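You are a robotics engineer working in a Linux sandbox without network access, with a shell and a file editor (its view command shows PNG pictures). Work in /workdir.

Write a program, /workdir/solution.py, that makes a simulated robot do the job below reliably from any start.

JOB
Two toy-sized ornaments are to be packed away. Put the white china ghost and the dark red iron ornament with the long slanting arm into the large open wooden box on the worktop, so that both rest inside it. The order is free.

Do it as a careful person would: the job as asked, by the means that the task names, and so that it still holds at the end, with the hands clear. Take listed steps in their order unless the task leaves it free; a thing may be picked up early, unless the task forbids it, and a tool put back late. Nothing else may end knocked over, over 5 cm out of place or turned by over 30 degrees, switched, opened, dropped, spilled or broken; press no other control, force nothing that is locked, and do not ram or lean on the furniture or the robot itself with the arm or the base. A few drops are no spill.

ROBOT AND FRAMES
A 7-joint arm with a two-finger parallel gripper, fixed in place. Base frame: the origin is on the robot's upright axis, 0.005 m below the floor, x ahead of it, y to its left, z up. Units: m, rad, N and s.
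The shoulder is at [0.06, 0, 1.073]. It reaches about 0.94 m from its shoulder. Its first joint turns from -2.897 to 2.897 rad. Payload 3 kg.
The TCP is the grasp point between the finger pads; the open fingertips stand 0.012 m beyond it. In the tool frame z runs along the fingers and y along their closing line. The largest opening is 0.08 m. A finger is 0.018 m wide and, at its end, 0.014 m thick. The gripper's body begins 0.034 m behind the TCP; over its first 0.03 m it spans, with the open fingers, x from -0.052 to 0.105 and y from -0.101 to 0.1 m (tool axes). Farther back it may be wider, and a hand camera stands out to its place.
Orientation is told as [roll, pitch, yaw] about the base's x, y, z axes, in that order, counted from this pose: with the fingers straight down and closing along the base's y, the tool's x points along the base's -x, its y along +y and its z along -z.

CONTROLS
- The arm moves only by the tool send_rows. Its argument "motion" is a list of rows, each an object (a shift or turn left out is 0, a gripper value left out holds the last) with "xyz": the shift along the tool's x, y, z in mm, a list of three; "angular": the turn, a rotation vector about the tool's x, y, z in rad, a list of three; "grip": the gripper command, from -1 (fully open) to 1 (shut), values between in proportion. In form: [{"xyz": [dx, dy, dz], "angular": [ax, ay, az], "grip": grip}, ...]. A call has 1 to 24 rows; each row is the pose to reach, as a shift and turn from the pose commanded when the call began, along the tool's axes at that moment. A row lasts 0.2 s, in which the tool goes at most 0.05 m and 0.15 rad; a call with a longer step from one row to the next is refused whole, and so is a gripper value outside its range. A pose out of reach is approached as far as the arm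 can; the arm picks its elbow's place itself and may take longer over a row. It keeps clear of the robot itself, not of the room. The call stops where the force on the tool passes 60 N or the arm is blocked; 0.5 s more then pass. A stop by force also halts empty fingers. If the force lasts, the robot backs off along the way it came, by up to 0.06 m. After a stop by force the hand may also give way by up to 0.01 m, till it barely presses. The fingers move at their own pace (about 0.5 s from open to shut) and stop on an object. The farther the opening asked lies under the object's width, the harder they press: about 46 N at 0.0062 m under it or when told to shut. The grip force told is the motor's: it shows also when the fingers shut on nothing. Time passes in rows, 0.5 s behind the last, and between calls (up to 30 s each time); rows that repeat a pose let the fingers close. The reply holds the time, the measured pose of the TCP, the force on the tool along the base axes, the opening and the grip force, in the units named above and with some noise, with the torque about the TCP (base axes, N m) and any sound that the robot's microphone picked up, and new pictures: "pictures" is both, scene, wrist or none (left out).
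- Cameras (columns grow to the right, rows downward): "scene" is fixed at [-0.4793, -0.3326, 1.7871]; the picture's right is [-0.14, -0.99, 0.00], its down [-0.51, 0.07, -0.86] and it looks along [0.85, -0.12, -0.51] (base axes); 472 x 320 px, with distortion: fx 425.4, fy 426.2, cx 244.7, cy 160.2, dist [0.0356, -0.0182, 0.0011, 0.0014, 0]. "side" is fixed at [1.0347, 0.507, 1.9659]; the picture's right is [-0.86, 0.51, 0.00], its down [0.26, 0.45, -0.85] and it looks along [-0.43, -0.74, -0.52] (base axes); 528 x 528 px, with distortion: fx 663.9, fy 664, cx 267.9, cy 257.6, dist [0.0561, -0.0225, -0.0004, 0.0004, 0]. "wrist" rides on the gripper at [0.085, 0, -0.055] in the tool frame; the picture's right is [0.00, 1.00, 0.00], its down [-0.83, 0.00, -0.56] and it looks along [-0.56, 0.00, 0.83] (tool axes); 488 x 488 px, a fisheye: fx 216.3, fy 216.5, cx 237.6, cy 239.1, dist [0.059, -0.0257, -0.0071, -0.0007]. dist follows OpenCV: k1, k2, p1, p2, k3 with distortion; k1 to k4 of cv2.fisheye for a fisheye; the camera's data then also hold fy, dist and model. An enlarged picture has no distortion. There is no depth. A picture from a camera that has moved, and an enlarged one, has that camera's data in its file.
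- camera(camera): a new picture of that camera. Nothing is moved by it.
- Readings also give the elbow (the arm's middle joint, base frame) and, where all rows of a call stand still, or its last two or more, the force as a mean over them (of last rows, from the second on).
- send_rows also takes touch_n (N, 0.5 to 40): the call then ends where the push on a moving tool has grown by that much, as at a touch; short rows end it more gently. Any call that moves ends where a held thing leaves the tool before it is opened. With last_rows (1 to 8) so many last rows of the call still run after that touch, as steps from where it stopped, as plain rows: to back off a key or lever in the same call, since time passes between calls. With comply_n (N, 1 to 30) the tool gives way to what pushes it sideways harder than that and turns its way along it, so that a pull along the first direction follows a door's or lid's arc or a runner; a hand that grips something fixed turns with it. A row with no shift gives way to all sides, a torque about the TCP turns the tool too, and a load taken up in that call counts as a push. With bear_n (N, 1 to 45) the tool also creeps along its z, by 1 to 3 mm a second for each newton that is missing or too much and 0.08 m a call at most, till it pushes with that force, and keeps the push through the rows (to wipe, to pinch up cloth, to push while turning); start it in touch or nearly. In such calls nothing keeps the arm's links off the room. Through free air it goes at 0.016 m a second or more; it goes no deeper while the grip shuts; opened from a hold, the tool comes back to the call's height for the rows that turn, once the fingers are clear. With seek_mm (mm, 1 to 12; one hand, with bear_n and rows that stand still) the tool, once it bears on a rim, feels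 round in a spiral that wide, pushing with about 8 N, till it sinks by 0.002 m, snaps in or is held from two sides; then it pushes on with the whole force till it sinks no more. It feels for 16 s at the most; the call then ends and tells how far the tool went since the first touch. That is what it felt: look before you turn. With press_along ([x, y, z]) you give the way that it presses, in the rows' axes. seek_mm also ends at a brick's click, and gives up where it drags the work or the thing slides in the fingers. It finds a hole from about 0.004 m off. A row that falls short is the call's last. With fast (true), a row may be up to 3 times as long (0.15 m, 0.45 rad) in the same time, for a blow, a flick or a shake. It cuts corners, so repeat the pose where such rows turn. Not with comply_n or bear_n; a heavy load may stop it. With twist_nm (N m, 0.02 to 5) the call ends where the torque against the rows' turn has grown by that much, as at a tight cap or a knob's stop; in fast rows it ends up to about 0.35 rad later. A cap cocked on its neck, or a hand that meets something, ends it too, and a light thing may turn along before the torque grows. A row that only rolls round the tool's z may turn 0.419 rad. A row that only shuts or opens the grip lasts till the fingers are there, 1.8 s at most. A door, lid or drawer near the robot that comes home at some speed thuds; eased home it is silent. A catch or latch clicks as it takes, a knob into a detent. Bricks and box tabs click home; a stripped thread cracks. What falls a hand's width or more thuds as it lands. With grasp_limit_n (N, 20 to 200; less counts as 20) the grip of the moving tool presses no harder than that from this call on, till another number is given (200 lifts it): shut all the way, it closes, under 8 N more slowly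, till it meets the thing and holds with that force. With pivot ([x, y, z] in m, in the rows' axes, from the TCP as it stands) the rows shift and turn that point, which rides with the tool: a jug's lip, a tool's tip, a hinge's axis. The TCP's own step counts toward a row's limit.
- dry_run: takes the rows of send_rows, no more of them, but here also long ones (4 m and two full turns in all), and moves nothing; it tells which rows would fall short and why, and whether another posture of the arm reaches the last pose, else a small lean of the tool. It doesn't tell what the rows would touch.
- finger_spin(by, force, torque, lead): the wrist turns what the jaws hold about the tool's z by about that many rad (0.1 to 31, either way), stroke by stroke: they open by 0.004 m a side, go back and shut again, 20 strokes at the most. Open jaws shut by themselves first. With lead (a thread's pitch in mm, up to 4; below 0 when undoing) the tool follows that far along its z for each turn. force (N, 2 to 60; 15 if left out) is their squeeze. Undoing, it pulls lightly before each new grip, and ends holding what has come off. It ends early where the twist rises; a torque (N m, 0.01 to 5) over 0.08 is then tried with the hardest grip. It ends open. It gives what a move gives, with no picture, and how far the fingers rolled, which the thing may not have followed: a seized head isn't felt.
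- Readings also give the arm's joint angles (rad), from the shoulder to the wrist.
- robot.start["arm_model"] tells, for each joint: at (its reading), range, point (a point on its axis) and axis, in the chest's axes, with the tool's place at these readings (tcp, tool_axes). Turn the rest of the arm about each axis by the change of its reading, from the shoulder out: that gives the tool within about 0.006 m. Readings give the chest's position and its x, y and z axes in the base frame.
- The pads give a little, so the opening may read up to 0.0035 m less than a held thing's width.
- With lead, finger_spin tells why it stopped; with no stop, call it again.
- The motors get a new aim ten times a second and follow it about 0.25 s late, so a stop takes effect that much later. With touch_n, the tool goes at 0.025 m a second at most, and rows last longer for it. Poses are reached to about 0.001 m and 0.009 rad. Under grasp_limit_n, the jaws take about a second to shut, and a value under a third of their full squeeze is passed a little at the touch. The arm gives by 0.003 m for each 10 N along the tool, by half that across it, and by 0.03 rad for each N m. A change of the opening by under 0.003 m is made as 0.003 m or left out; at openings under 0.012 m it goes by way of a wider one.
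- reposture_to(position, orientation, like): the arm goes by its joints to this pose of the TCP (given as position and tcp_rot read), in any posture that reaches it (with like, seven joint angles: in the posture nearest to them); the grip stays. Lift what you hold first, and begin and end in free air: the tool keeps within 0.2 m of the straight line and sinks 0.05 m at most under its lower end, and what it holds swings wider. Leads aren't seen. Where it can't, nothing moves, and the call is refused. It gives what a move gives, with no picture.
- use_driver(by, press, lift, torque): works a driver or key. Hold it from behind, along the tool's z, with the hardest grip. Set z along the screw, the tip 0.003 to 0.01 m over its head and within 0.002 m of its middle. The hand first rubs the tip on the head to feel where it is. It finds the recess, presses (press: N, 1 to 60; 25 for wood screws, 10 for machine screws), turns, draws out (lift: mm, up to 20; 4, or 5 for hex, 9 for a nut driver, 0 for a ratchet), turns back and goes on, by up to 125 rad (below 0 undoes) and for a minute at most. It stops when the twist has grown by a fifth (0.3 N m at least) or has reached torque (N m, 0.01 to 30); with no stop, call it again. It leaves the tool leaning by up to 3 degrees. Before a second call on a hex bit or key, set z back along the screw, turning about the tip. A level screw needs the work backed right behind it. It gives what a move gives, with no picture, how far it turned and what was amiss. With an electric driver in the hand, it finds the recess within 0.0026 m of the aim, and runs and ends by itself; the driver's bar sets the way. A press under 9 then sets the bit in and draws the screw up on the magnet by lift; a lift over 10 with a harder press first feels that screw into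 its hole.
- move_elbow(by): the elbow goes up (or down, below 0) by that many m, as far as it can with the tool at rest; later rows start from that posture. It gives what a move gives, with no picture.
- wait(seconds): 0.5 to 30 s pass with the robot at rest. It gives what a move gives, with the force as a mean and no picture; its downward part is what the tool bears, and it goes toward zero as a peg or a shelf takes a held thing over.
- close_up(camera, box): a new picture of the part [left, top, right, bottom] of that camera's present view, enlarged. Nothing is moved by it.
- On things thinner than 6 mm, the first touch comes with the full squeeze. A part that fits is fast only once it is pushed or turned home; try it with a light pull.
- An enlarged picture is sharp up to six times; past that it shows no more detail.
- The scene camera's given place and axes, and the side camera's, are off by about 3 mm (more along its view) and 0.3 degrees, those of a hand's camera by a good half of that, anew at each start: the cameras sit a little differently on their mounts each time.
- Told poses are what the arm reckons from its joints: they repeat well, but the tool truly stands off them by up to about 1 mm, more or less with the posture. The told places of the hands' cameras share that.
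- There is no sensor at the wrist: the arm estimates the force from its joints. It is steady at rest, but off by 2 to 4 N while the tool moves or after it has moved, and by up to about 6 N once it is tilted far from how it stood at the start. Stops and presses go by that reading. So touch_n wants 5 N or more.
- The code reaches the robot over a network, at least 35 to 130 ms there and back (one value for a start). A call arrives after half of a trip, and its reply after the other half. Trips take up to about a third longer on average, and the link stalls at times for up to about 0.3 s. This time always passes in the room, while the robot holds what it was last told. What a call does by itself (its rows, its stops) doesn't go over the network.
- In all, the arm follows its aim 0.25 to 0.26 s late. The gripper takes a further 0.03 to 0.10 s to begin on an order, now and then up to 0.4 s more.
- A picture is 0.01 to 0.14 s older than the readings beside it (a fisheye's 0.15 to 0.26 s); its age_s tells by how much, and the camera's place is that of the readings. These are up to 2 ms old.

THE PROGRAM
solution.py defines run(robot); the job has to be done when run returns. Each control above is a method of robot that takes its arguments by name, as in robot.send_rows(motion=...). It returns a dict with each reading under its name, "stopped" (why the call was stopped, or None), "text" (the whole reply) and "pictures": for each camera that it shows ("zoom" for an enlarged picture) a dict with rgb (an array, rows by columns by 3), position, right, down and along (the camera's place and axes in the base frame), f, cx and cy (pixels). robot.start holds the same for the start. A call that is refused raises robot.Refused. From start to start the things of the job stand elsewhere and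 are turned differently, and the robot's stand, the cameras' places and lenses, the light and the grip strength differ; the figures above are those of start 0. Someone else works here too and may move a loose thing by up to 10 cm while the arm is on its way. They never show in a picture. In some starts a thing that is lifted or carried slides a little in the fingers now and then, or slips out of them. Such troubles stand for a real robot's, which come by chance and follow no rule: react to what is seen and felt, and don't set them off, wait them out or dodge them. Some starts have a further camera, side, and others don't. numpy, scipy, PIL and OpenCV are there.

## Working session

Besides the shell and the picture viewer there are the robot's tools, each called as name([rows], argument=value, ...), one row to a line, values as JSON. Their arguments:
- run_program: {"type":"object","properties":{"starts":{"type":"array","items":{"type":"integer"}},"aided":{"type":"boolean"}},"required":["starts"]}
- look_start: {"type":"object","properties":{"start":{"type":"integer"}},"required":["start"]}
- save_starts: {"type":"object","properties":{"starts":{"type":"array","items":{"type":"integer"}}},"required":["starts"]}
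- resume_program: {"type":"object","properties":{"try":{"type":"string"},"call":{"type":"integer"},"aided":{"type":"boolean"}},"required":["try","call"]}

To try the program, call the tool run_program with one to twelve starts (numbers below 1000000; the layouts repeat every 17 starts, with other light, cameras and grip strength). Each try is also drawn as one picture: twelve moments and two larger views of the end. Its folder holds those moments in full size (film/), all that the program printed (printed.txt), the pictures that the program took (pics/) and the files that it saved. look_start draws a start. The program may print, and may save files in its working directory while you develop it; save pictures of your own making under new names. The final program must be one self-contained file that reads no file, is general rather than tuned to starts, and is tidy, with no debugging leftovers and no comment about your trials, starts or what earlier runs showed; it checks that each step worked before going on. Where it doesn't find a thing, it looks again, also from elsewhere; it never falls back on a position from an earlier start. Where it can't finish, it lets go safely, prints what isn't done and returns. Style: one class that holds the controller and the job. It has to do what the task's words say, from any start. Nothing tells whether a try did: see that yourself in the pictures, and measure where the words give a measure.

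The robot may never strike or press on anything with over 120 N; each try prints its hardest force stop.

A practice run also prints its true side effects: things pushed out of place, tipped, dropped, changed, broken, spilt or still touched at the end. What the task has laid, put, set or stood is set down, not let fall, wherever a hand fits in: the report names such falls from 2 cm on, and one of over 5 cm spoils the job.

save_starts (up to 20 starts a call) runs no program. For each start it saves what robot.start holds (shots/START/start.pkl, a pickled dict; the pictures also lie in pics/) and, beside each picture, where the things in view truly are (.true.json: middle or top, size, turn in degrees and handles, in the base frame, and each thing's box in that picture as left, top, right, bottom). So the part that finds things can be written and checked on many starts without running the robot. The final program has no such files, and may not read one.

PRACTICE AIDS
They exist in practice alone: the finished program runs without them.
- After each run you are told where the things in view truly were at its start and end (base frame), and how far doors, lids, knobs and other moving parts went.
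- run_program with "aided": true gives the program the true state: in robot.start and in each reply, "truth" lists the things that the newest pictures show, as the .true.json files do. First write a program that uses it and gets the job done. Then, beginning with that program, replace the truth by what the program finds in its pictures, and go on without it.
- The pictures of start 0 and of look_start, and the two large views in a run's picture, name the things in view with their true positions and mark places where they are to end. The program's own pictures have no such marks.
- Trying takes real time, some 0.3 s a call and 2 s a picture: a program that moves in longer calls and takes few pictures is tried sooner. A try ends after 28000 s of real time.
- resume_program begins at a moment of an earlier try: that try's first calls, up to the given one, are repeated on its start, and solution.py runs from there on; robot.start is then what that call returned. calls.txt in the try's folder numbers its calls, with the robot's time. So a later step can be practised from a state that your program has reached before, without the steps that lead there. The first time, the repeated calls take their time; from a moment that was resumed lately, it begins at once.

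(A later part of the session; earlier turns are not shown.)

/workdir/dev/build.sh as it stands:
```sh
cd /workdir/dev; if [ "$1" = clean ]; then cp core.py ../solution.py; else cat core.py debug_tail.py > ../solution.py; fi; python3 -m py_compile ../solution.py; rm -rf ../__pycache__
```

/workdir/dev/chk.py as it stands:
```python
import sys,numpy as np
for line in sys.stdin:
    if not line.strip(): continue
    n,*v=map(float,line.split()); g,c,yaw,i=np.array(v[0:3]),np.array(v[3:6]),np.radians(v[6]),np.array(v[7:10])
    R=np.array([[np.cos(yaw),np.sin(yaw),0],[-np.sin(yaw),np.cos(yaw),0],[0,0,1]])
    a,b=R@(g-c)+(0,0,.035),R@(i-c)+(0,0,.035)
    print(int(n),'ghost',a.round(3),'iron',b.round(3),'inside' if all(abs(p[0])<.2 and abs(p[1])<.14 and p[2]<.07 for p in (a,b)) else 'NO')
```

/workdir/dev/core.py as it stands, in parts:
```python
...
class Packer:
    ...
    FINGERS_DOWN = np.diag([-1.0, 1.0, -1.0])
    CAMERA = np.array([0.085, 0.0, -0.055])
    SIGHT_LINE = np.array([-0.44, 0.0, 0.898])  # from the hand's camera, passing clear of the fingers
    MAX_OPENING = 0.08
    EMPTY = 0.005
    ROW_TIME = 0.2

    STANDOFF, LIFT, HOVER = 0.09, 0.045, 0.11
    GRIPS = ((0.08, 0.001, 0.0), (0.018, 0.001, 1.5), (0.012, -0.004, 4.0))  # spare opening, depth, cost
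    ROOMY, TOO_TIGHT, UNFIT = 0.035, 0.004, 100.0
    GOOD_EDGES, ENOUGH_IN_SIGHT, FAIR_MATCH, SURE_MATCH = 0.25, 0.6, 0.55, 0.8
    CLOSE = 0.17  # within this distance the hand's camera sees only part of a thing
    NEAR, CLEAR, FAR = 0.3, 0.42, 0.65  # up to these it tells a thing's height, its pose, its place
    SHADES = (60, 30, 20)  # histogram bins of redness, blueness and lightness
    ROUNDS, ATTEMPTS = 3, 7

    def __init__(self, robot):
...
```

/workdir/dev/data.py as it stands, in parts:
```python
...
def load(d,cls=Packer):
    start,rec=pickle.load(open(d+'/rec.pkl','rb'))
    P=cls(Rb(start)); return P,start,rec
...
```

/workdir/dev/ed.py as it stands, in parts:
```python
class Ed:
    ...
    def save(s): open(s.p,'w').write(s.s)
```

```bash
cd /workdir && cat > dev/d2.py <<'E'
import pickle,numpy as np,glob
from scipy.spatial.transform import Rotation as R
out={'iron':[], 'ghost':[]}
for f in sorted(glob.glob('/workdir/runs/*/rec.pkl')):
    try: st,rec=pickle.load(open(f,'rb'))
    except Exception as e: continue
    for i,r in enumerate(rec):
        if not isinstance(r,dict) or not r.get('truth') or r.get('held') or 'state' not in r: continue
        s=r['state']; T=R.from_euler('xyz',s['tcp_rot']).as_matrix()@np.diag([-1,1,-1]); p=np.array(s['position'])
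        for t in r['truth']:
            if t.get('tilt'): continue
            c=np.array(t['centre'])
            if t['name'].startswith('antique'):
                k=[v for kk,v in t.items() if 'turn' in kk or 'yaw' in kk][0]
                a=np.radians(k-90); x=np.array([np.cos(a),np.sin(a),0]); o=c-0.0085*x-(0,0,0.054)
                a0=o-0.049*x+(0,0,0.0825); ax=0.16*x+(0,0,0.011); ax/=np.linalg.norm(ax); n='iron'
            elif t['name'].startswith('china'):
                a0=c; ax=np.array([0,0,1.]); n='ghost'
            else: continue
            if np.linalg.norm(p-c)>0.06: continue
            d=a0-p; d-=ax*(d@ax)
            if np.linalg.norm(d)<0.012:
                out[n].append(d@T*1000); print(f.split('/')[3],i,n,(d@T*1000).round(1),'ax.z %.2f'%(ax@T[:,2]))
for n,v in out.items(): v=np.array(v); print(n,len(v),v.mean(0).round(1),v.std(0).round(1))
E
python3 dev/d2.py | grep -v ghost.*ax
```

```text
007_start4 2 iron [-0.2 -1.5 -1.5] ax.z -0.11
007_start4 5 iron [ 0.2 -0.8 -1.6] ax.z 0.14
008_start0 2 iron [-0.1  0.4 -0.3] ax.z -0.23
008_start0 5 iron [-0.1  0.3 -0.3] ax.z -0.23
008_start1 2 iron [-0.  -0.3  0.1] ax.z 0.22
008_start1 5 iron [-0.   0.5  0.3] ax.z 0.14
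008_start2 2 iron [ 0.1  0.3 -0.3] ax.z -0.29
008_start3 2 iron [ 0.2 -0.  -0.6] ax.z -0.29
008_start4 2 iron [ 0.  -1.   0.1] ax.z -0.11
008_start5 2 iron [ 0.1 -0.7 -1.2] ax.z 0.09
009_start10 4 iron [ 0.2  0.6 -0.8] ax.z 0.28
009_start10 7 iron [ 0.3  0.5 -1.1] ax.z 0.29
009_start11 2 iron [ 0.2  0.7 -0.5] ax.z 0.29
009_start12 2 iron [-0.1 -0.3 -1. ] ax.z -0.11
009_start13 3 iron [-0.2 -0.3 -1.2] ax.z -0.16
009_start13 7 iron [-0.  -0.8 -0.2] ax.z -0.02
009_start13 10 iron [-0.2  0.4 -1.5] ax.z -0.12
009_start14 2 iron [ 0.  -0.8 -0.1] ax.z 0.21
009_start15 2 iron [ 0.1 -0.5 -0.8] ax.z -0.09
009_start16 2 iron [-0.  -0.5 -0. ] ax.z -0.23
009_start6 2 iron [-0.1 -0.5 -0.5] ax.z -0.14
009_start7 2 iron [-0.2 -0.5 -1.2] ax.z -0.14
009_start8 2 iron [ 0.   0.8 -0.1] ax.z -0.26
009_start9 2 iron [ 0.   0.6 -0.1] ax.z -0.05
010_start17 4 iron [-0.4  2.1 -3.5] ax.z -0.11
010_start18 4 iron [ 0.6  1.3 -2.8] ax.z 0.22
010_start18 10 iron [ 0.3 -2.3 -2. ] ax.z -0.16
010_start19 6 iron [ 0.7 -1.6 -2.3] ax.z -0.30
010_start19 10 iron [-0.2  2.  -2.2] ax.z -0.09
010_start21 4 iron [-0.1  1.5 -3.2] ax.z -0.03
010_start22 4 iron [-0.   0.5 -0.5] ax.z -0.07
010_start22 8 iron [0.  1.3 1.4] ax.z -0.02
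010_start22 29 iron [-0.2 -1.3 -1.7] ax.z -0.12
010_start22 33 iron [-0.1 -1.6 -2. ] ax.z -0.07
010_start24 4 iron [ 0.2  1.7 -1.6] ax.z 0.09
010_start25 4 iron [ 0.3 -0.8 -1. ] ax.z -0.26
011_start20 3 iron [ 0.2  1.3 -0.6] ax.z -0.29
011_start23 4 iron [0.3 3.8 2.1] ax.z -0.14
011_start23 8 iron [0.1 4.1 0.2] ax.z -0.16
011_start26 4 iron [0.1 2.8 0.7] ax.z 0.13
011_start26 12 iron [ 0.1  1.  -0.4] ax.z -0.27
011_start27 6 iron [ 1.  -0.2 -2.1] ax.z -0.42
011_start27 10 iron [ 1.   1.  -2.2] ax.z -0.42
011_start28 4 iron [ 0.8 -1.4 -2.7] ax.z 0.29
011_start30 3 iron [0.1 2.3 0.6] ax.z -0.01
011_start31 5 iron [ 0.4 -0.5 -3.2] ax.z 0.11
012_start26 7 iron [-0.   1.9  0.2] ax.z -0.10
012_start26 32 iron [-0.2  1.3  0.5] ax.z -0.32
012_start28 4 iron [ 0.7 -0.8 -2.4] ax.z 0.29
012_start28 8 iron [-0.  -1.3 -4.2] ax.z -0.00
012_start29 4 iron [-0.4 -1.5 -4. ] ax.z -0.11
012_start29 8 iron [-0.2 -1.3 -2.4] ax.z -0.07
012_start32 7 iron [-0.2 -1.3 -4.3] ax.z -0.04
012_start32 11 iron [ 0.5 -0.9 -3.9] ax.z -0.12
012_start32 26 iron [ 0.5 -1.3 -4.4] ax.z -0.12
012_start32 30 iron [ 0.5 -1.5 -4.2] ax.z -0.11
012_start32 34 iron [-0.2 -0.7 -4.2] ax.z -0.06
012_start33 6 iron [ 0.4  0.7 -4.1] ax.z 0.10
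012_start33 10 iron [ 0.4  1.1 -4.3] ax.z -0.10
012_start34 4 iron [-0.1  1.8 -1.2] ax.z -0.12
012_start34 8 iron [-0.   1.  -0.2] ax.z -0.03
012_start35 4 iron [-0.2  1.   0.9] ax.z 0.22
012_start36 4 iron [ 0.7  0.5 -2.3] ax.z -0.29
014_start112 6 iron [-0.1 -1.2  0.2] ax.z 0.28
014_start112 10 iron [ 0.  -0.4 -0.1] ax.z 0.32
014_start112 14 iron [ 0.1 -0.7 -0.2] ax.z 0.27
iron 66 [ 0.1  0.1 -1.3] [0.3 1.3 1.6]
ghost 51 [ 0.4 -0.  -0.2] [1.4 1.2 1. ]
```

```bash
cd /workdir/dev && export OMP_NUM_THREADS=1 OPENBLAS_NUM_THREADS=1 && sed -i 's/GRIPS = ((0.08, 0.001, 0.0), (0.018, 0.001, 1.5), (0.012, -0.004, 4.0))/GRIPS = ((0.08, -0.001, 0.0), (0.018, -0.001, 1.5), (0.012, -0.004, 4.0))/' core.py && grep -n "GRIPS =" core.py && cp core.py core_v7.py && (timeout 550 python3 mock.py 0 1 2 3 4 5 6 7 8 2>&1 | tail -12 & timeout 550 python3 mock.py 9 10 11 12 13 14 15 16 2>&1 | tail -12; wait) | cut -c1-200; bash build.sh clean; cmp core.py ../solution.py && echo clean
```

```text
67:    GRIPS = ((0.08, -0.001, 0.0), (0.018, -0.001, 1.5), (0.012, -0.004, 4.0))  # spare opening, depth, cost
Both ornaments rest in the box.
11 8s calls 52 min (0.023, 'travel put ghost') tilt 5  iron: lean 21 roll -0 h [ 0.006 -0.     0.087] open 0.080 risk 0.0; ghost: lean 48 roll -0 h [ 0.    -0.001  0.099] open 0.080 risk 0.6;
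Both ornaments rest in the box.
12 8s calls 47 min (0.003, 'travel ') tilt 3  iron: lean 3 roll -1 h [ 0.006 -0.     0.087] open 0.080 risk 0.0; ghost: lean 30 roll -0 h [-0.     0.     0.099] open 0.080 risk 0.0;
Both ornaments rest in the box.
13 8s calls 48 min (0.028, 'travel put iron') tilt 3  iron: lean 39 roll -39 h [ 0.022 -0.001  0.088] open 0.080 risk 0.4; ghost: lean 39 roll -0 h [-0.     0.001  0.099] open 0.080 risk 0.0;
Both ornaments rest in the box.
14 8s calls 49 min (0.026, 'travel put ghost') tilt 3  iron: lean 30 roll -29 h [ 0.022 -0.     0.088] open 0.080 risk 0.0; ghost: lean 39 roll -0 h [ 0.    -0.001  0.099] open 0.080 risk 0.0;
Both ornaments rest in the box.
15 9s calls 48 min (0.026, 'slide put iron') tilt 4  iron: lean 30 roll -27 h [0.022 0.    0.088] open 0.080 risk 0.2; ghost: lean 30 roll -0 h [0.    0.    0.099] open 0.080 risk 0.1;
Both ornaments rest in the box.
16 8s calls 47 min (0.022, 'slide put iron') tilt 2  iron: lean 12 roll 4 h [ 0.006 -0.     0.087] open 0.080 risk 0.0; ghost: lean 39 roll -0 h [ 0.001 -0.     0.099] open 0.080 risk 0.0;
Both ornaments rest in the box.
3 8s calls 42 min (0.016, 'travel put iron') tilt 2  iron: lean 30 roll -27 h [0.022 0.    0.088] open 0.080 risk 0.0; ghost: lean 39 roll -0 h [-0.     0.     0.099] open 0.080 risk 0.7;
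Both ornaments rest in the box.
4 8s calls 47 min (0.024, 'travel put ghost') tilt 5  iron: lean 3 roll 2 h [0.006 0.    0.087] open 0.080 risk 0.0; ghost: lean 39 roll -0 h [-0.001 -0.     0.099] open 0.080 risk 0.0;
Both ornaments rest in the box.
5 8s calls 51 min (0.018, 'slide put iron') tilt 3  iron: lean 39 roll -39 h [ 0.022 -0.001  0.088] open 0.080 risk 0.3; ghost: lean 39 roll -0 h [0.    0.001 0.099] open 0.080 risk 0.0;
Both ornaments rest in the box.
6 9s calls 47 min (0.026, 'travel put ghost') tilt 2  iron: lean 39 roll -39 h [ 0.022 -0.001  0.088] open 0.080 risk 0.0; ghost: lean 39 roll -0 h [-0.    -0.001  0.099] open 0.080 risk 0.6;
Both ornaments rest in the box.
7 8s calls 48 min (0.024, 'slide pick ghost') tilt 1  iron: lean 12 roll -8 h [ 0.006 -0.     0.087] open 0.080 risk 0.0; ghost: lean 39 roll -0 h [ 0.    -0.     0.099] open 0.080 risk 1.0;
Both ornaments rest in the box.
8 8s calls 44 min (0.033, 'slide pick ghost') tilt 1  iron: lean 12 roll 4 h [ 0.006 -0.     0.087] open 0.080 risk 0.0; ghost: lean 39 roll -0 h [-0.    -0.001  0.099] open 0.080 risk 0.1;
clean
```

run_program(starts=[200,201,202,203,204,205,206,207,208,209,210,211])

```text
start 200: the program ran to its end; ended at 123 s after 77 calls; force stops 0; side effects: none; picture: runs/018_start200/film.png
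truly, at the start (base frame, m): china ghost ornament middle [0.731, 0.075, 1.274], turned 110.0 degrees; fruit crate middle [0.32, 0.558, 0.948], turned -119.0 degrees; antique stirrer ornament middle [0.522, 0.113, 0.958], turned -57.0 degrees; iron spider ornament middle [0.619, 0.392, 1.493], turned 44.0 degrees; little wooden tray middle [0.741, 0.05, 1.218], turned -46.0 degrees; birch cone ornament middle [0.787, 0.276, 1.628], turned 44.0 degrees
truly, at the end (base frame, m): china ghost ornament middle [0.287, 0.57, 0.977], turned -159.0 degrees; fruit crate middle [0.32, 0.558, 0.948], turned -119.0 degrees; antique stirrer ornament middle [0.372, 0.658, 0.967], turned 46.0 degrees; iron spider ornament middle [0.619, 0.392, 1.493], turned 44.0 degrees; driftwood ornament middle [0.395, 0.696, 1.61], turned 44.0 degrees
truly, parts that move: microwave door turns from 0 (shut) to 100 (open) degrees: 0 at the start, 0 to 0 on the way, 0 at the end; cutlery chest top drawer slides from 0 (shut) to 360 (open) mm: 0 at the start, 0 to 0 on the way, 0 at the end; cutlery chest second drawer slides from 0 (shut) to 360 (open) mm: 0 at the start, 0 to 0 on the way, 0 at the end; pan cupboard drawer slides from 0 (shut) to 360 (open) mm: 33.2 at the start, 33.2 to 33.2 on the way, 33.2 at the end; baking cupboard right drawer slides from 0 (shut) to 360 (open) mm: 0 at the start, 0 to 0 on the way, 0 at the end; microwave turntable turns from 0 (shut) to 360 (open) degrees: 0 at the start, 0 to 0 on the way, 0 at the end
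Both ornaments rest in the box.

start 201: the program ran to its end; ended at 139 s after 90 calls; force stops 0; side effects: none; picture: runs/018_start201/film.png
truly, at the start (base frame, m): china ghost ornament middle [0.653, 0.317, 1.28], turned -59.0 degrees; fruit crate middle [0.348, 0.734, 0.954], turned 153.0 degrees; antique stirrer ornament middle [0.423, 0.314, 0.963], turned -28.0 degrees
truly, at the end (base frame, m): china ghost ornament middle [0.256, 0.75, 0.983], turned -1.0 degrees; fruit crate middle [0.348, 0.734, 0.954], turned 153.0 degrees; antique stirrer ornament middle [0.424, 0.684, 0.972], turned 2.0 degrees; iron spider ornament middle [0.536, 0.601, 1.499], turned 47.0 degrees; driftwood ornament middle [0.296, 0.894, 1.616], turned 47.0 degrees
truly, parts that move: microwave door turns from 0 (shut) to 100 (open) degrees: 0 at the start, 0 to 0 on the way, 0 at the end; cutlery chest top drawer slides from 0 (shut) to 360 (open) mm: 0 at the start, 0 to 0 on the way, 0 at the end; cutlery chest second drawer slides from 0 (shut) to 360 (open) mm: 0 at the start, 0 to 0 on the way, 0 at the end; baking cupboard right drawer slides from 0 (shut) to 360 (open) mm: 0 at the start, 0 to 0 on the way, 0 at the end; microwave turntable turns from 0 (shut) to 360 (open) degrees: -0 at the start, -0 to -0 on the way, -0 at the end; microwave timer dial turns from 0 (shut) to 240 (open) degrees: 0 at the start, 0 to 0 on the way, 0 at the end
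Setback: the ghost is not where the hand expected it.
Both ornaments rest in the box.

start 202: the program ran to its end; ended at 130 s after 84 calls; force stops 0; side effects: none; picture: runs/018_start202/film.png
truly, at the start (base frame, m): china ghost ornament middle [0.648, 0.245, 1.277], turned 159.0 degrees; fruit crate middle [0.186, 0.701, 0.951], turned -145.0 degrees; antique stirrer ornament middle [0.459, 0.322, 0.961], turned 109.0 degrees
truly, at the end (base frame, m): china ghost ornament middle [0.118, 0.697, 0.98], turned -110.0 degrees; fruit crate middle [0.186, 0.701, 0.951], turned -145.0 degrees; antique stirrer ornament middle [0.286, 0.779, 0.97], turned -162.0 degrees; driftwood ornament middle [0.263, 0.836, 1.613], turned 48.0 degrees; iron spider ornament middle [0.508, 0.547, 1.497], turned 48.0 degrees
truly, parts that move: microwave door turns from 0 (shut) to 100 (open) degrees: 0 at the start, 0 to 0 on the way, 0 at the end; cutlery chest top drawer slides from 0 (shut) to 360 (open) mm: 0 at the start, 0 to 0 on the way, 0 at the end; cutlery chest second drawer slides from 0 (shut) to 360 (open) mm: 44.1 at the start, 44.1 to 44.1 on the way, 44.1 at the end; baking cupboard right drawer slides from 0 (shut) to 360 (open) mm: 0 at the start, 0 to 0 on the way, 0 at the end; microwave turntable turns from 0 (shut) to 360 (open) degrees: 0 at the start, 0 to 0 on the way, 0 at the end
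Both ornaments rest in the box.

start 203: the program ran to its end; ended at 126 s after 85 calls; force stops 0; side effects: none; picture: runs/018_start203/film.png
truly, at the start (base frame, m): china ghost ornament middle [0.573, -0.311, 1.281], turned -144.0 degrees; fruit crate middle [0.751, 0.338, 0.955], turned 175.0 degrees; antique stirrer ornament middle [0.576, 0.096, 0.964], turned 68.0 degrees; little wooden tray middle [0.595, -0.307, 1.225], turned -93.0 degrees
truly, at the end (base frame, m): china ghost ornament middle [0.869, 0.326, 0.984], turned -113.0 degrees; fruit crate middle [0.751, 0.338, 0.955], turned 175.0 degrees; antique stirrer ornament middle [0.664, 0.352, 0.973], turned 38.0 degrees; driftwood ornament middle [0.831, 0.387, 1.617], turned -3.0 degrees; iron spider ornament middle [0.761, 0.015, 1.5], turned -3.0 degrees
truly, parts that move: microwave door turns from 0 (shut) to 100 (open) degrees: 0 at the start, 0 to 0 on the way, 0 at the end; cutlery chest top drawer slides from 0 (shut) to 360 (open) mm: 0 at the start, 0 to 0 on the way, 0 at the end; baking cupboard right drawer slides from 0 (shut) to 360 (open) mm: 0 at the start, 0 to 0 on the way, 0 at the end; cutlery chest second drawer slides from 0 (shut) to 360 (open) mm: 0 at the start, 0 to 0 on the way, 0 at the end
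Both ornaments rest in the box.

start 204: the program ran to its end; ended at 143 s after 97 calls; force stops 0; side effects: none; picture: runs/018_start204/film.png
truly, at the start (base frame, m): china ghost ornament middle [0.15, -0.729, 1.286], turned -160.0 degrees; fruit crate middle [0.643, -0.44, 0.96], turned -44.0 degrees; antique stirrer ornament middle [0.426, -0.643, 0.969], turned -174.0 degrees; iron spider ornament middle [0.522, -0.63, 1.505], turned -48.0 degrees
truly, at the end (base frame, m): china ghost ornament middle [0.721, -0.481, 0.989], turned -74.0 degrees; fruit crate middle [0.643, -0.44, 0.96], turned -44.0 degrees; antique stirrer ornament middle [0.58, -0.374, 0.978], turned 168.0 degrees; iron spider ornament middle [0.522, -0.63, 1.505], turned -48.0 degrees; driftwood ornament middle [0.836, -0.419, 1.622], turned -48.0 degrees
truly, parts that move: microwave door turns from 0 (shut) to 100 (open) degrees: 0 at the start, 0 to 0 on the way, 0 at the end; cutlery chest top drawer slides from 0 (shut) to 360 (open) mm: 57.8 at the start, 57.8 to 57.8 on the way, 57.8 at the end; baking cupboard right drawer slides from 0 (shut) to 360 (open) mm: 53.6 at the start, 53.6 to 53.6 on the way, 53.6 at the end; microwave turntable turns from 0 (shut) to 360 (open) degrees: 0 at the start, 0 to 0 on the way, 0 at the end; microwave timer dial turns from 0 (shut) to 240 (open) degrees: 0 at the start, 0 to 0 on the way, 0 at the end
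Setback: the ghost is not where the hand expected it.
Both ornaments rest in the box.

start 205: the program ran to its end; ended at 119 s after 76 calls; force stops 0; side effects: none; picture: runs/018_start205/film.png
truly, at the start (base frame, m): china ghost ornament middle [0.54, -0.421, 1.281], turned -66.0 degrees; fruit crate middle [0.545, 0.155, 0.955], turned -69.0 degrees; antique stirrer ornament middle [0.58, -0.195, 0.964], turned -86.0 degrees; iron spider ornament middle [0.696, -0.066, 1.5], turned 4.0 degrees; little wooden tray middle [0.569, -0.405, 1.225], turned -86.0 degrees; birch cone ornament middle [0.75, -0.263, 1.635], turned 4.0 degrees
truly, at the end (base frame, m): china ghost ornament middle [0.585, 0.199, 0.984], turned 23.0 degrees; fruit crate middle [0.545, 0.155, 0.955], turned -69.0 degrees; antique stirrer ornament middle [0.58, 0.041, 0.973], turned -86.0 degrees; iron spider ornament middle [0.696, -0.066, 1.5], turned 4.0 degrees
truly, parts that move: microwave door turns from 0 (shut) to 100 (open) degrees: 0 at the start, 0 to 0 on the way, 0 at the end; cutlery chest top drawer slides from 0 (shut) to 360 (open) mm: 0 at the start, 0 to 0 on the way, 0 at the end; cutlery chest second drawer slides from 0 (shut) to 360 (open) mm: 0 at the start, 0 to 0 on the way, 0 at the end; baking cupboard right drawer slides from 0 (shut) to 360 (open) mm: 0 at the start, 0 to 0 on the way, 0 at the end; microwave turntable turns from 0 (shut) to 360 (open) degrees: 0 at the start, 0 to 0 on the way, 0 at the end; microwave timer dial turns from 0 (shut) to 240 (open) degrees: 0 at the start, 0 to 0 on the way, 0 at the end
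Both ornaments rest in the box.

start 206: the program ran to its end; ended at 118 s after 75 calls; force stops 0; side effects: none; picture: runs/018_start206/film.png
truly, at the start (base frame, m): china ghost ornament middle [0.692, 0.179, 1.28], turned -58.0 degrees; fruit crate middle [0.353, 0.636, 0.954], turned 111.0 degrees; antique stirrer ornament middle [0.608, 0.403, 0.963], turned -55.0 degrees; iron spider ornament middle [0.541, 0.508, 1.499], turned 44.0 degrees
truly, at the end (base frame, m): china ghost ornament middle [0.333, 0.688, 0.983], turned -13.0 degrees; fruit crate middle [0.353, 0.636, 0.954], turned 111.0 degrees; antique stirrer ornament middle [0.384, 0.549, 0.972], turned -40.0 degrees; iron spider ornament middle [0.541, 0.508, 1.499], turned 44.0 degrees; cutlery chest top drawer middle [0.419, 0.346, 0.764], slid to 0.0 (shut 0.0, open 0.36)
truly, parts that move: microwave door turns from 0 (shut) to 100 (open) degrees: 0 at the start, 0 to 0 on the way, 0 at the end; cutlery chest top drawer slides from 0 (shut) to 360 (open) mm: 0 at the start, 0 to 0 on the way, 0 at the end; cutlery chest second drawer slides from 0 (shut) to 360 (open) mm: 0 at the start, 0 to 0 on the way, 0 at the end; microwave turntable turns from 0 (shut) to 360 (open) degrees: 0 at the start, 0 to 0 on the way, 0 at the end
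Both ornaments rest in the box.

start 207: the program ran to its end; ended at 132 s after 91 calls; force stops 0; side effects: none; picture: runs/018_start207/film.png
truly, at the start (base frame, m): china ghost ornament middle [0.518, 0.319, 1.286], turned 93.0 degrees; fruit crate middle [0.251, 0.671, 0.96], turned -36.0 degrees; antique stirrer ornament middle [0.236, 0.297, 0.969], turned 118.0 degrees
truly, at the end (base frame, m): china ghost ornament middle [0.25, 0.723, 0.989], turned 124.0 degrees; fruit crate middle [0.251, 0.671, 0.96], turned -36.0 degrees; antique stirrer ornament middle [0.363, 0.619, 0.978], turned 164.0 degrees; iron spider ornament middle [0.34, 0.608, 1.505], turned 51.0 degrees; little wooden tray middle [0.505, 0.285, 1.23], turned -39.0 degrees; cutlery chest top drawer middle [0.239, 0.433, 0.771], slid to 0.0 (shut 0.0, open 0.36)
truly, parts that move: microwave door turns from 0 (shut) to 100 (open) degrees: 0 at the start, 0 to 0 on the way, 0 at the end; cutlery chest top drawer slides from 0 (shut) to 360 (open) mm: 0 at the start, 0 to 0 on the way, 0 at the end; cutlery chest second drawer slides from 0 (shut) to 360 (open) mm: 0 at the start, 0 to 0 on the way, 0 at the end; microwave turntable turns from 0 (shut) to 360 (open) degrees: 0 at the start, 0 to 0 on the way, 0 at the end
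Both ornaments rest in the box.

start 208: the program ran to its end; ended at 222 s after 147 calls; force stops 0; side effects: none; picture: runs/018_start208/film.png
truly, at the start (base frame, m): china ghost ornament middle [0.724, -0.185, 1.282], turned -5.0 degrees; fruit crate middle [0.663, 0.388, 0.956], turned 22.0 degrees; antique stirrer ornament middle [0.591, 0.054, 0.965], turned -116.0 degrees
truly, at the end (base frame, m): china ghost ornament middle [0.729, 0.428, 0.948], turned -21.0 degrees; fruit crate middle [0.663, 0.388, 0.956], turned 22.0 degrees; antique stirrer ornament middle [0.58, 0.353, 0.974], turned -131.0 degrees; driftwood ornament middle [0.827, 0.492, 1.618], turned 6.0 degrees; iron spider ornament middle [0.815, 0.114, 1.501], turned 6.0 degrees
truly, parts that move: microwave door turns from 0 (shut) to 100 (open) degrees: 0 at the start, 0 to 0 on the way, 0 at the end; cutlery chest top drawer slides from 0 (shut) to 360 (open) mm: 0 at the start, 0 to 0 on the way, 0 at the end; cutlery chest second drawer slides from 0 (shut) to 360 (open) mm: 0 at the start, 0 to 0 on the way, 0 at the end; baking cupboard right drawer slides from 0 (shut) to 360 (open) mm: 64 at the start, 64 to 64 on the way, 64 at the end; microwave turntable turns from 0 (shut) to 360 (open) degrees: -0 at the start, -0 to -0 on the way, -0 at the end
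Setback: the ghost is not where the hand expected it.
Setback: the ghost slipped out of the fingers.
Setback: the ghost is no longer where it was.
Setback: the ghost is no longer where it was.
Both ornaments rest in the box.

start 209: the program ran to its end; ended at 121 s after 79 calls; force stops 0; side effects: none; picture: runs/018_start209/film.png
truly, at the start (base frame, m): china ghost ornament middle [0.648, 0.491, 1.284], turned 177.0 degrees; fruit crate middle [0.1, 0.481, 0.958], turned -61.0 degrees; antique stirrer ornament middle [0.449, 0.536, 0.968], turned -2.0 degrees; driftwood ornament middle [-0.048, 0.722, 1.62], turned 87.0 degrees; iron spider ornament middle [0.325, 0.654, 1.504], turned 87.0 degrees
truly, at the end (base frame, m): china ghost ornament middle [0.007, 0.536, 0.987], turned -48.0 degrees; fruit crate middle [0.1, 0.481, 0.958], turned -61.0 degrees; antique stirrer ornament middle [0.152, 0.379, 0.977], turned -77.0 degrees; iron spider ornament middle [0.325, 0.654, 1.504], turned 87.0 degrees
truly, parts that move: microwave door turns from 0 (shut) to 100 (open) degrees: 0 at the start, 0 to 0 on the way, 0 at the end; cutlery chest top drawer slides from 0 (shut) to 360 (open) mm: 0 at the start, 0 to 0 on the way, 0 at the end; cutlery chest second drawer slides from 0 (shut) to 360 (open) mm: 41.2 at the start, 41.2 to 41.2 on the way, 41.2 at the end; pan cupboard drawer slides from 0 (shut) to 360 (open) mm: 0 at the start, 0 to 0 on the way, 0 at the end; baking cupboard right drawer slides from 0 (shut) to 360 (open) mm: 0 at the start, 0 to 0 on the way, 0 at the end; microwave turntable turns from 0 (shut) to 360 (open) degrees: 0 at the start, 0 to 0 on the way, 0 at the end
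Both ornaments rest in the box.

start 210: the program ran to its end; ended at 236 s after 157 calls; force stops 0; side effects: none; picture: runs/018_start210/film.png
truly, at the start (base frame, m): china ghost ornament middle [0.645, 0.233, 1.272], turned -23.0 degrees; fruit crate middle [0.166, 0.565, 0.946], turned 175.0 degrees; antique stirrer ornament middle [0.511, 0.355, 0.955], turned -55.0 degrees
truly, at the end (base frame, m): china ghost ornament middle [0.051, 0.63, 0.975], turned 71.0 degrees; fruit crate middle [0.166, 0.565, 0.946], turned 175.0 degrees; antique stirrer ornament middle [0.256, 0.552, 0.964], turned -25.0 degrees; iron spider ornament middle [0.489, 0.519, 1.491], turned 49.0 degrees
truly, parts that move: microwave door turns from 0 (shut) to 100 (open) degrees: 0 at the start, 0 to 0 on the way, 0 at the end; cutlery chest top drawer slides from 0 (shut) to 360 (open) mm: 0 at the start, 0 to 0 on the way, 0 at the end; cutlery chest second drawer slides from 0 (shut) to 360 (open) mm: 0 at the start, 0 to 0 on the way, 0 at the end; pan cupboard drawer slides from 0 (shut) to 360 (open) mm: 0 at the start, 0 to 0 on the way, 0 at the end; baking cupboard right drawer slides from 0 (shut) to 360 (open) mm: 0 at the start, 0 to 0 on the way, 0 at the end; microwave turntable turns from 0 (shut) to 360 (open) degrees: 0 at the start, 0 to 0 on the way, 0 at the end
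Setback: the iron slipped out of the fingers.
Setback: the iron slipped out of the fingers.
Setback: the iron slipped out of the fingers.
Both ornaments rest in the box.

start 211: the program ran to its end; ended at 242 s after 162 calls; force stops 0; side effects: none; picture: runs/018_start211/film.png
truly, at the start (base frame, m): china ghost ornament middle [0.664, 0.251, 1.284], turned -97.0 degrees; fruit crate middle [0.361, 0.675, 0.958], turned 11.0 degrees; antique stirrer ornament middle [0.325, 0.232, 0.968], turned -129.0 degrees; little wooden tray middle [0.651, 0.218, 1.228], turned -46.0 degrees
truly, at the end (base frame, m): china ghost ornament middle [0.475, 0.725, 0.987], turned -83.0 degrees; fruit crate middle [0.36, 0.676, 0.958], turned 11.0 degrees; antique stirrer ornament middle [0.281, 0.629, 0.977], turned 145.0 degrees; iron spider ornament middle [0.531, 0.56, 1.504], turned 44.0 degrees; driftwood ornament middle [0.307, 0.866, 1.62], turned 44.0 degrees
truly, parts that move: microwave door turns from 0 (shut) to 100 (open) degrees: 0 at the start, 0 to 0 on the way, 0 at the end; cutlery chest top drawer slides from 0 (shut) to 360 (open) mm: 0 at the start, 0 to 0 on the way, 0 at the end; cutlery chest second drawer slides from 0 (shut) to 360 (open) mm: 0 at the start, 0 to 0 on the way, 0 at the end; pan cupboard drawer slides from 0 (shut) to 360 (open) mm: 0 at the start, 0 to 0 on the way, 0 at the end; baking cupboard right drawer slides from 0 (shut) to 360 (open) mm: 0 at the start, 0 to 0 on the way, 0 at the end; microwave turntable turns from 0 (shut) to 360 (open) degrees: 0 at the start, 0 to 0 on the way, 0 at the end
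Setback: the iron is not where the hand expected it.
Setback: the iron slipped out of the fingers.
Setback: the iron slipped out of the fingers.
Setback: the iron slipped out of the fingers.
Both ornaments rest in the box.
```

```bash
cd /workdir && python3 dev/chk.py <<'E'
200 0.287 0.57 0.977 0.32 0.558 0.948 -119 0.372 0.658 0.967
201 0.256 0.75 0.983 0.348 0.734 0.954 153 0.424 0.684 0.972
202 0.118 0.697 0.98 0.186 0.701 0.951 -145 0.286 0.779 0.97
203 0.869 0.326 0.984 0.751 0.338 0.955 175 0.664 0.352 0.973
204 0.721 -0.481 0.989 0.643 -0.44 0.96 -44 0.58 -0.374 0.978
205 0.585 0.199 0.984 0.545 0.155 0.955 -69 0.58 0.041 0.973
206 0.333 0.688 0.983 0.353 0.636 0.954 111 0.384 0.549 0.972
207 0.25 0.723 0.989 0.251 0.671 0.96 -36 0.363 0.619 0.978
208 0.729 0.428 0.948 0.663 0.388 0.956 22 0.58 0.353 0.974
209 0.007 0.536 0.987 0.1 0.481 0.958 -61 0.152 0.379 0.977
210 0.051 0.63 0.975 0.166 0.565 0.946 175 0.256 0.552 0.964
211 0.475 0.725 0.987 0.36 0.676 0.958 11 0.281 0.629 0.977
E
head -c 1500 runs/018_start210/calls.txt
```

```text
200 ghost [ 0.006 -0.035  0.064] iron [-0.113 -0.003  0.054] inside
201 ghost [0.089 0.028 0.064] iron [-0.09   0.01   0.053] inside
202 ghost [ 0.058 -0.036  0.064] iron [-0.127 -0.007  0.054] inside
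203 ghost [-0.119  0.002  0.064] iron [ 0.088 -0.006  0.053] inside
204 ghost [0.085 0.025 0.064] iron [-0.091  0.004  0.053] inside
205 ghost [-0.027  0.053  0.064] iron [ 0.119 -0.008  0.053] inside
206 ghost [0.056 0.    0.064] iron [-0.092  0.002  0.053] inside
207 ghost [-0.031  0.041  0.064] iron [0.121 0.024 0.053] inside
208 ghost [0.076 0.012 0.027] iron [-0.09  -0.001  0.053] inside
209 ghost [-0.093 -0.055  0.064] iron [ 0.114 -0.004  0.054] inside
210 ghost [ 0.12  -0.055  0.064] iron [-0.091  0.005  0.053] inside
211 ghost [0.122 0.026 0.064] iron [-0.087 -0.031  0.054] inside
1 4.4 s reposture_to
2 5.4 s reposture_to
3 6.8 s reposture_to
4 7.9 s wait
5 8.1 s camera
6 10.3 s reposture_to
7 11.4 s reposture_to
8 12.5 s reposture_to
9 13.6 s wait
10 13.7 s camera
11 16.9 s reposture_to
12 18.0 s reposture_to
13 19.4 s reposture_to
14 20.5 s wait
15 20.6 s camera
16 23.5 s send_rows
17 24.6 s wait
18 24.7 s camera
19 27.8 s send_rows
20 28.9 s wait
21 29.1 s camera
22 31.1 s send_rows
23 32.1 s send_rows
24 33.5 s send_rows
25 33.6 s camera
26 35.0 s send_rows
27 38.9 s send_rows
28 41.9 s send_rows
29 43.7 s reposture_to
30 45.3 s reposture_to
31 46.8 s reposture_to
32 48.4 s reposture_to
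33 49.9 s reposture_to
34 51.0 s wait
35 51.1 s camera
36 54.4 s reposture_to
37 55.5 s reposture_to
38 56.6 s reposture_to
39 57.7 s wait
40 57.9 s camera
41 60.6 s send_rows
42 61.7 s wait
43 61.8 s camera
44 64.9 s send_rows
45 66.0 s wait
46 66.1 s camera
47 68.2 s send_rows
48 69.2 s send_rows
49 71.2 s send_rows
50 71.3 s camera
51 73.0 s send_rows
52 76.9 s send_rows
53 79.9 s send_rows
54 81.9 s reposture_to
55 83.4 s reposture_to
56 84.9 s reposture_to
57 86.5 s reposture_to
58 88.2 s reposture_to
59 89.7 s reposture_to
60 91.4 s reposture_to
61 92.9 s reposture_to
62 94.2 s wait
63 94.3 s camera
64 98.1 s reposture_to
65 99.3 s reposture_to
66 100.7 s reposture_to
67 101.8 s wait
68 101.9 s camera
69 104.6 s send_rows
70 105.8 s wait
71 105.9 s camera
72 109.0 s send_rows
73 110.2 s wait
74 110.3 s camera
75 112.3 s send_rows
76 113.6 s send_rows
77 115.2 
```

View /workdir/runs/018_start208/film.png

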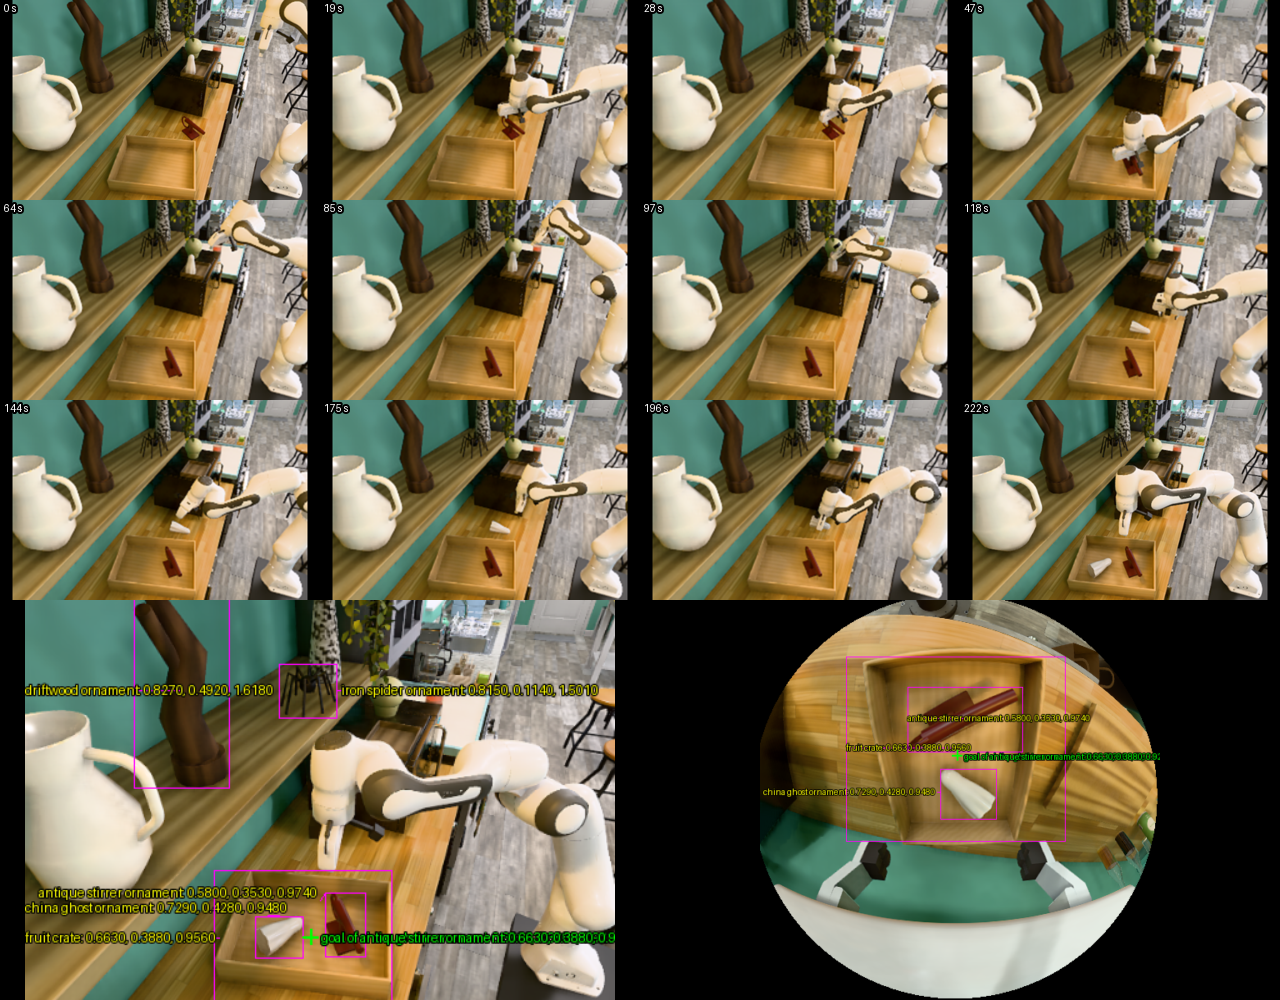

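```bash
cd /workdir && bash dev/build.sh && ls runs/018_start210/pics | head -40 | tr '\n' ' '
```

```text
000_scene.json 000_scene.png 000_side.json 000_side.png 000_wrist.json 000_wrist.png 006_wrist.json 006_wrist.png 012_wrist.json 012_wrist.png 018_wrist.json 018_wrist.png 022_wrist.json 022_wrist.png 026_wrist.json 026_wrist.png 030_wrist.json 030_wrist.png 043_wrist.json 043_wrist.png 049_wrist.json 049_wrist.png 053_wrist.json 053_wrist.png 057_wrist.json 057_wrist.png 062_wrist.json 062_wrist.png 078_wrist.json 078_wrist.png 084_wrist.json 084_wrist.png 088_wrist.json 088_wrist.png 092_wrist.json 092_wrist.png 096_wrist.json 096_wrist.png 107_wrist.json 107_wrist.png 
```

run_program(starts=[210,211], aided=true)

```text
start 210: the program ran to its end; ended at 125 s after 78 calls; force stops 0; side effects: none; picture: runs/019_start210/film.png
truly, at the start (base frame, m): china ghost ornament middle [0.645, 0.233, 1.272], turned -23.0 degrees; fruit crate middle [0.166, 0.565, 0.946], turned 175.0 degrees; antique stirrer ornament middle [0.511, 0.355, 0.955], turned -55.0 degrees
truly, at the end (base frame, m): china ghost ornament middle [0.143, 0.623, 0.975], turned 36.0 degrees; fruit crate middle [0.166, 0.565, 0.946], turned 175.0 degrees; antique stirrer ornament middle [0.282, 0.551, 0.964], turned -28.0 degrees; iron spider ornament middle [0.489, 0.519, 1.491], turned 49.0 degrees
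truly, parts that move: microwave door turns from 0 (shut) to 100 (open) degrees: 0 at the start, 0 to 0 on the way, 0 at the end; cutlery chest top drawer slides from 0 (shut) to 360 (open) mm: 0 at the start, 0 to 0 on the way, 0 at the end; cutlery chest second drawer slides from 0 (shut) to 360 (open) mm: 0 at the start, 0 to 0 on the way, 0 at the end; baking cupboard right drawer slides from 0 (shut) to 360 (open) mm: 0 at the start, 0 to 0 on the way, 0 at the end; microwave turntable turns from 0 (shut) to 360 (open) degrees: 0 at the start, 0 to 0 on the way, 0 at the end
Both ornaments rest in the box.

start 211: the program ran to its end; ended at 160 s after 107 calls; force stops 0; side effects: none; picture: runs/019_start211/film.png
truly, at the start (base frame, m): china ghost ornament middle [0.664, 0.251, 1.284], turned -97.0 degrees; fruit crate middle [0.361, 0.675, 0.958], turned 11.0 degrees; antique stirrer ornament middle [0.325, 0.232, 0.968], turned -129.0 degrees; little wooden tray middle [0.651, 0.218, 1.228], turned -46.0 degrees
truly, at the end (base frame, m): china ghost ornament middle [0.423, 0.684, 0.987], turned -71.0 degrees; fruit crate middle [0.361, 0.675, 0.958], turned 11.0 degrees; antique stirrer ornament middle [0.244, 0.648, 0.977], turned -11.0 degrees; iron spider ornament middle [0.531, 0.56, 1.504], turned 44.0 degrees; driftwood ornament middle [0.307, 0.866, 1.62], turned 44.0 degrees
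truly, parts that move: microwave door turns from 0 (shut) to 100 (open) degrees: 0 at the start, 0 to 0 on the way, 0 at the end; cutlery chest top drawer slides from 0 (shut) to 360 (open) mm: 0 at the start, 0 to 0 on the way, 0 at the end; cutlery chest second drawer slides from 0 (shut) to 360 (open) mm: 0 at the start, 0 to 0 on the way, 0 at the end; baking cupboard right drawer slides from 0 (shut) to 360 (open) mm: 0 at the start, 0 to 0 on the way, 0 at the end; microwave turntable turns from 0 (shut) to 360 (open) degrees: 0 at the start, 0 to 0 on the way, -0 at the end
Setback: the iron is no longer where it was.
Setback: the ghost slipped out of the fingers.
Both ornaments rest in the box.
```

```bash
cd /workdir && bash dev/build.sh clean; ls runs/018_start211/pics/*wrist.png | xargs -n1 basename | tr '\n' ' '; grep -B3 -A1 camera runs/018_start211/calls.txt | awk '{printf "%s ", $0}' | cut -c1-2600; python3 - <<'E'
from PIL import Image
fs=['026','030','057','062','092','096']
im=Image.new('RGB',(488*3,488*2))
for i,f in enumerate(fs): im.paste(Image.open(f'/workdir/runs/018_start210/pics/{f}_wrist.png'),((i//2)*488,(i%2)*488))
im.save('/workdir/viz/s210.png')
E
```

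```text
000_wrist.png 006_wrist.png 012_wrist.png 016_wrist.png 023_wrist.png 029_wrist.png 033_wrist.png 037_wrist.png 041_wrist.png 054_wrist.png 060_wrist.png 064_wrist.png 068_wrist.png 072_wrist.png 082_wrist.png 088_wrist.png 092_wrist.png 095_wrist.png 101_wrist.png 110_wrist.png 115_wrist.png 119_wrist.png 124_wrist.png 136_wrist.png 144_wrist.png 154_wrist.png 159_wrist.png 163_wrist.png 166_wrist.png 176_wrist.png 186_wrist.png 191_wrist.png 2 5.0 s reposture_to 3 6.1 s reposture_to 4 7.1 s wait 5 7.2 s camera 6 11.6 s reposture_to 7 12.9 s reposture_to 8 14.2 s reposture_to 9 15.2 s wait 10 15.3 s camera 11 18.1 s send_rows 12 19.1 s wait 13 19.2 s camera 14 24.1 s send_rows -- 16 26.0 s reposture_to 17 26.8 s reposture_to 18 27.9 s wait 19 27.9 s camera 20 31.8 s reposture_to 21 32.7 s reposture_to 22 34.3 s reposture_to 23 35.4 s wait 24 35.5 s camera 25 38.2 s send_rows 26 39.3 s wait 27 39.3 s camera 28 43.1 s send_rows 29 44.2 s wait 30 44.2 s camera 31 46.3 s send_rows 32 47.5 s send_rows 33 49.0 s send_rows 34 49.1 s camera 35 50.4 s send_rows -- 41 62.3 s reposture_to 42 63.7 s reposture_to 43 64.7 s wait 44 64.8 s camera 45 69.1 s reposture_to 46 70.4 s reposture_to 47 72.4 s reposture_to 48 73.4 s wait 49 73.5 s camera 50 76.7 s send_rows 51 77.8 s wait 52 77.8 s camera 53 81.5 s send_rows 54 82.5 s wait 55 82.6 s camera 56 84.7 s send_rows 57 85.8 s send_rows 58 87.3 s send_rows 59 87.3 s camera 60 88.7 s send_rows -- 64 97.1 s reposture_to 65 98.1 s reposture_to 66 99.1 s wait 67 99.2 s camera 68 102.3 s reposture_to 69 103.3 s reposture_to 70 104.3 s reposture_to 71 105.4 s wait 72 105.4 s camera 73 108.2 s send_rows 74 109.3 s wait 75 109.3 s camera 76 112.4 s send_rows 77 113.5 s wait 78 113.5 s camera 79 115.6 s send_rows 80 116.6 s send_rows 81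 118.2 s send_rows 82 120.2 s reposture_to 83 120.3 s camera 84 121.8 s send_rows -- 87 126.8 s reposture_to 88 128.1 s reposture_to 89 129.1 s wait 90 129.2 s camera 91 132.6 s reposture_to 92 133.6 s reposture_to 93 134.6 s reposture_to 94 135.6 s wait 95 135.7 s camera 96 138.7 s send_rows 97 139.8 s wait 98 139.8 s camera 99 140.1 s camera 100 140.2 s camera 101 144.6 s send_rows 102 145.7 s wait 103 145.8 s camera 104 147.9 s send_rows -- 110 157.8 s reposture_to 111 159.9 s reposture_to 112 160.9 s wait 113 161.0 s camera 114 165.5 s send_rows -- 117 171.8 s send_rows 118 174.0 s send_rows 119 175.0 s wait 120 175.1 s camera 121 178.5 s send_rows -- 125 185.9 s reposture_to 126 187.8 s reposture_to 127 188.8 s wait 128 188.9 s camera 129 193.6 s reposture_to 130 194.8 s reposture_to 131 195.9 s reposture_to 132 197.0 s wait 133 197.1 s camera 134 200.2 s send_rows 135 201.2 s wait 136 201.3 s camera 137 204.5 s send_rows 138 205.5 s wait 139 205.6 s camera 140 207.8 s send_rows -- 145 217.9 s reposture_to 146 219.4 s reposture_to 147 220.5 s wait 148 220.5 s camera 149 220.8 s camera 150 220.8 s camera 151 227.4 s send_rows -- 154 232.6 s send_rows 155 234.9 s send_rows 156 236.0 s wait 157 236.0 s camera 158 238.1 s reposture_t
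```

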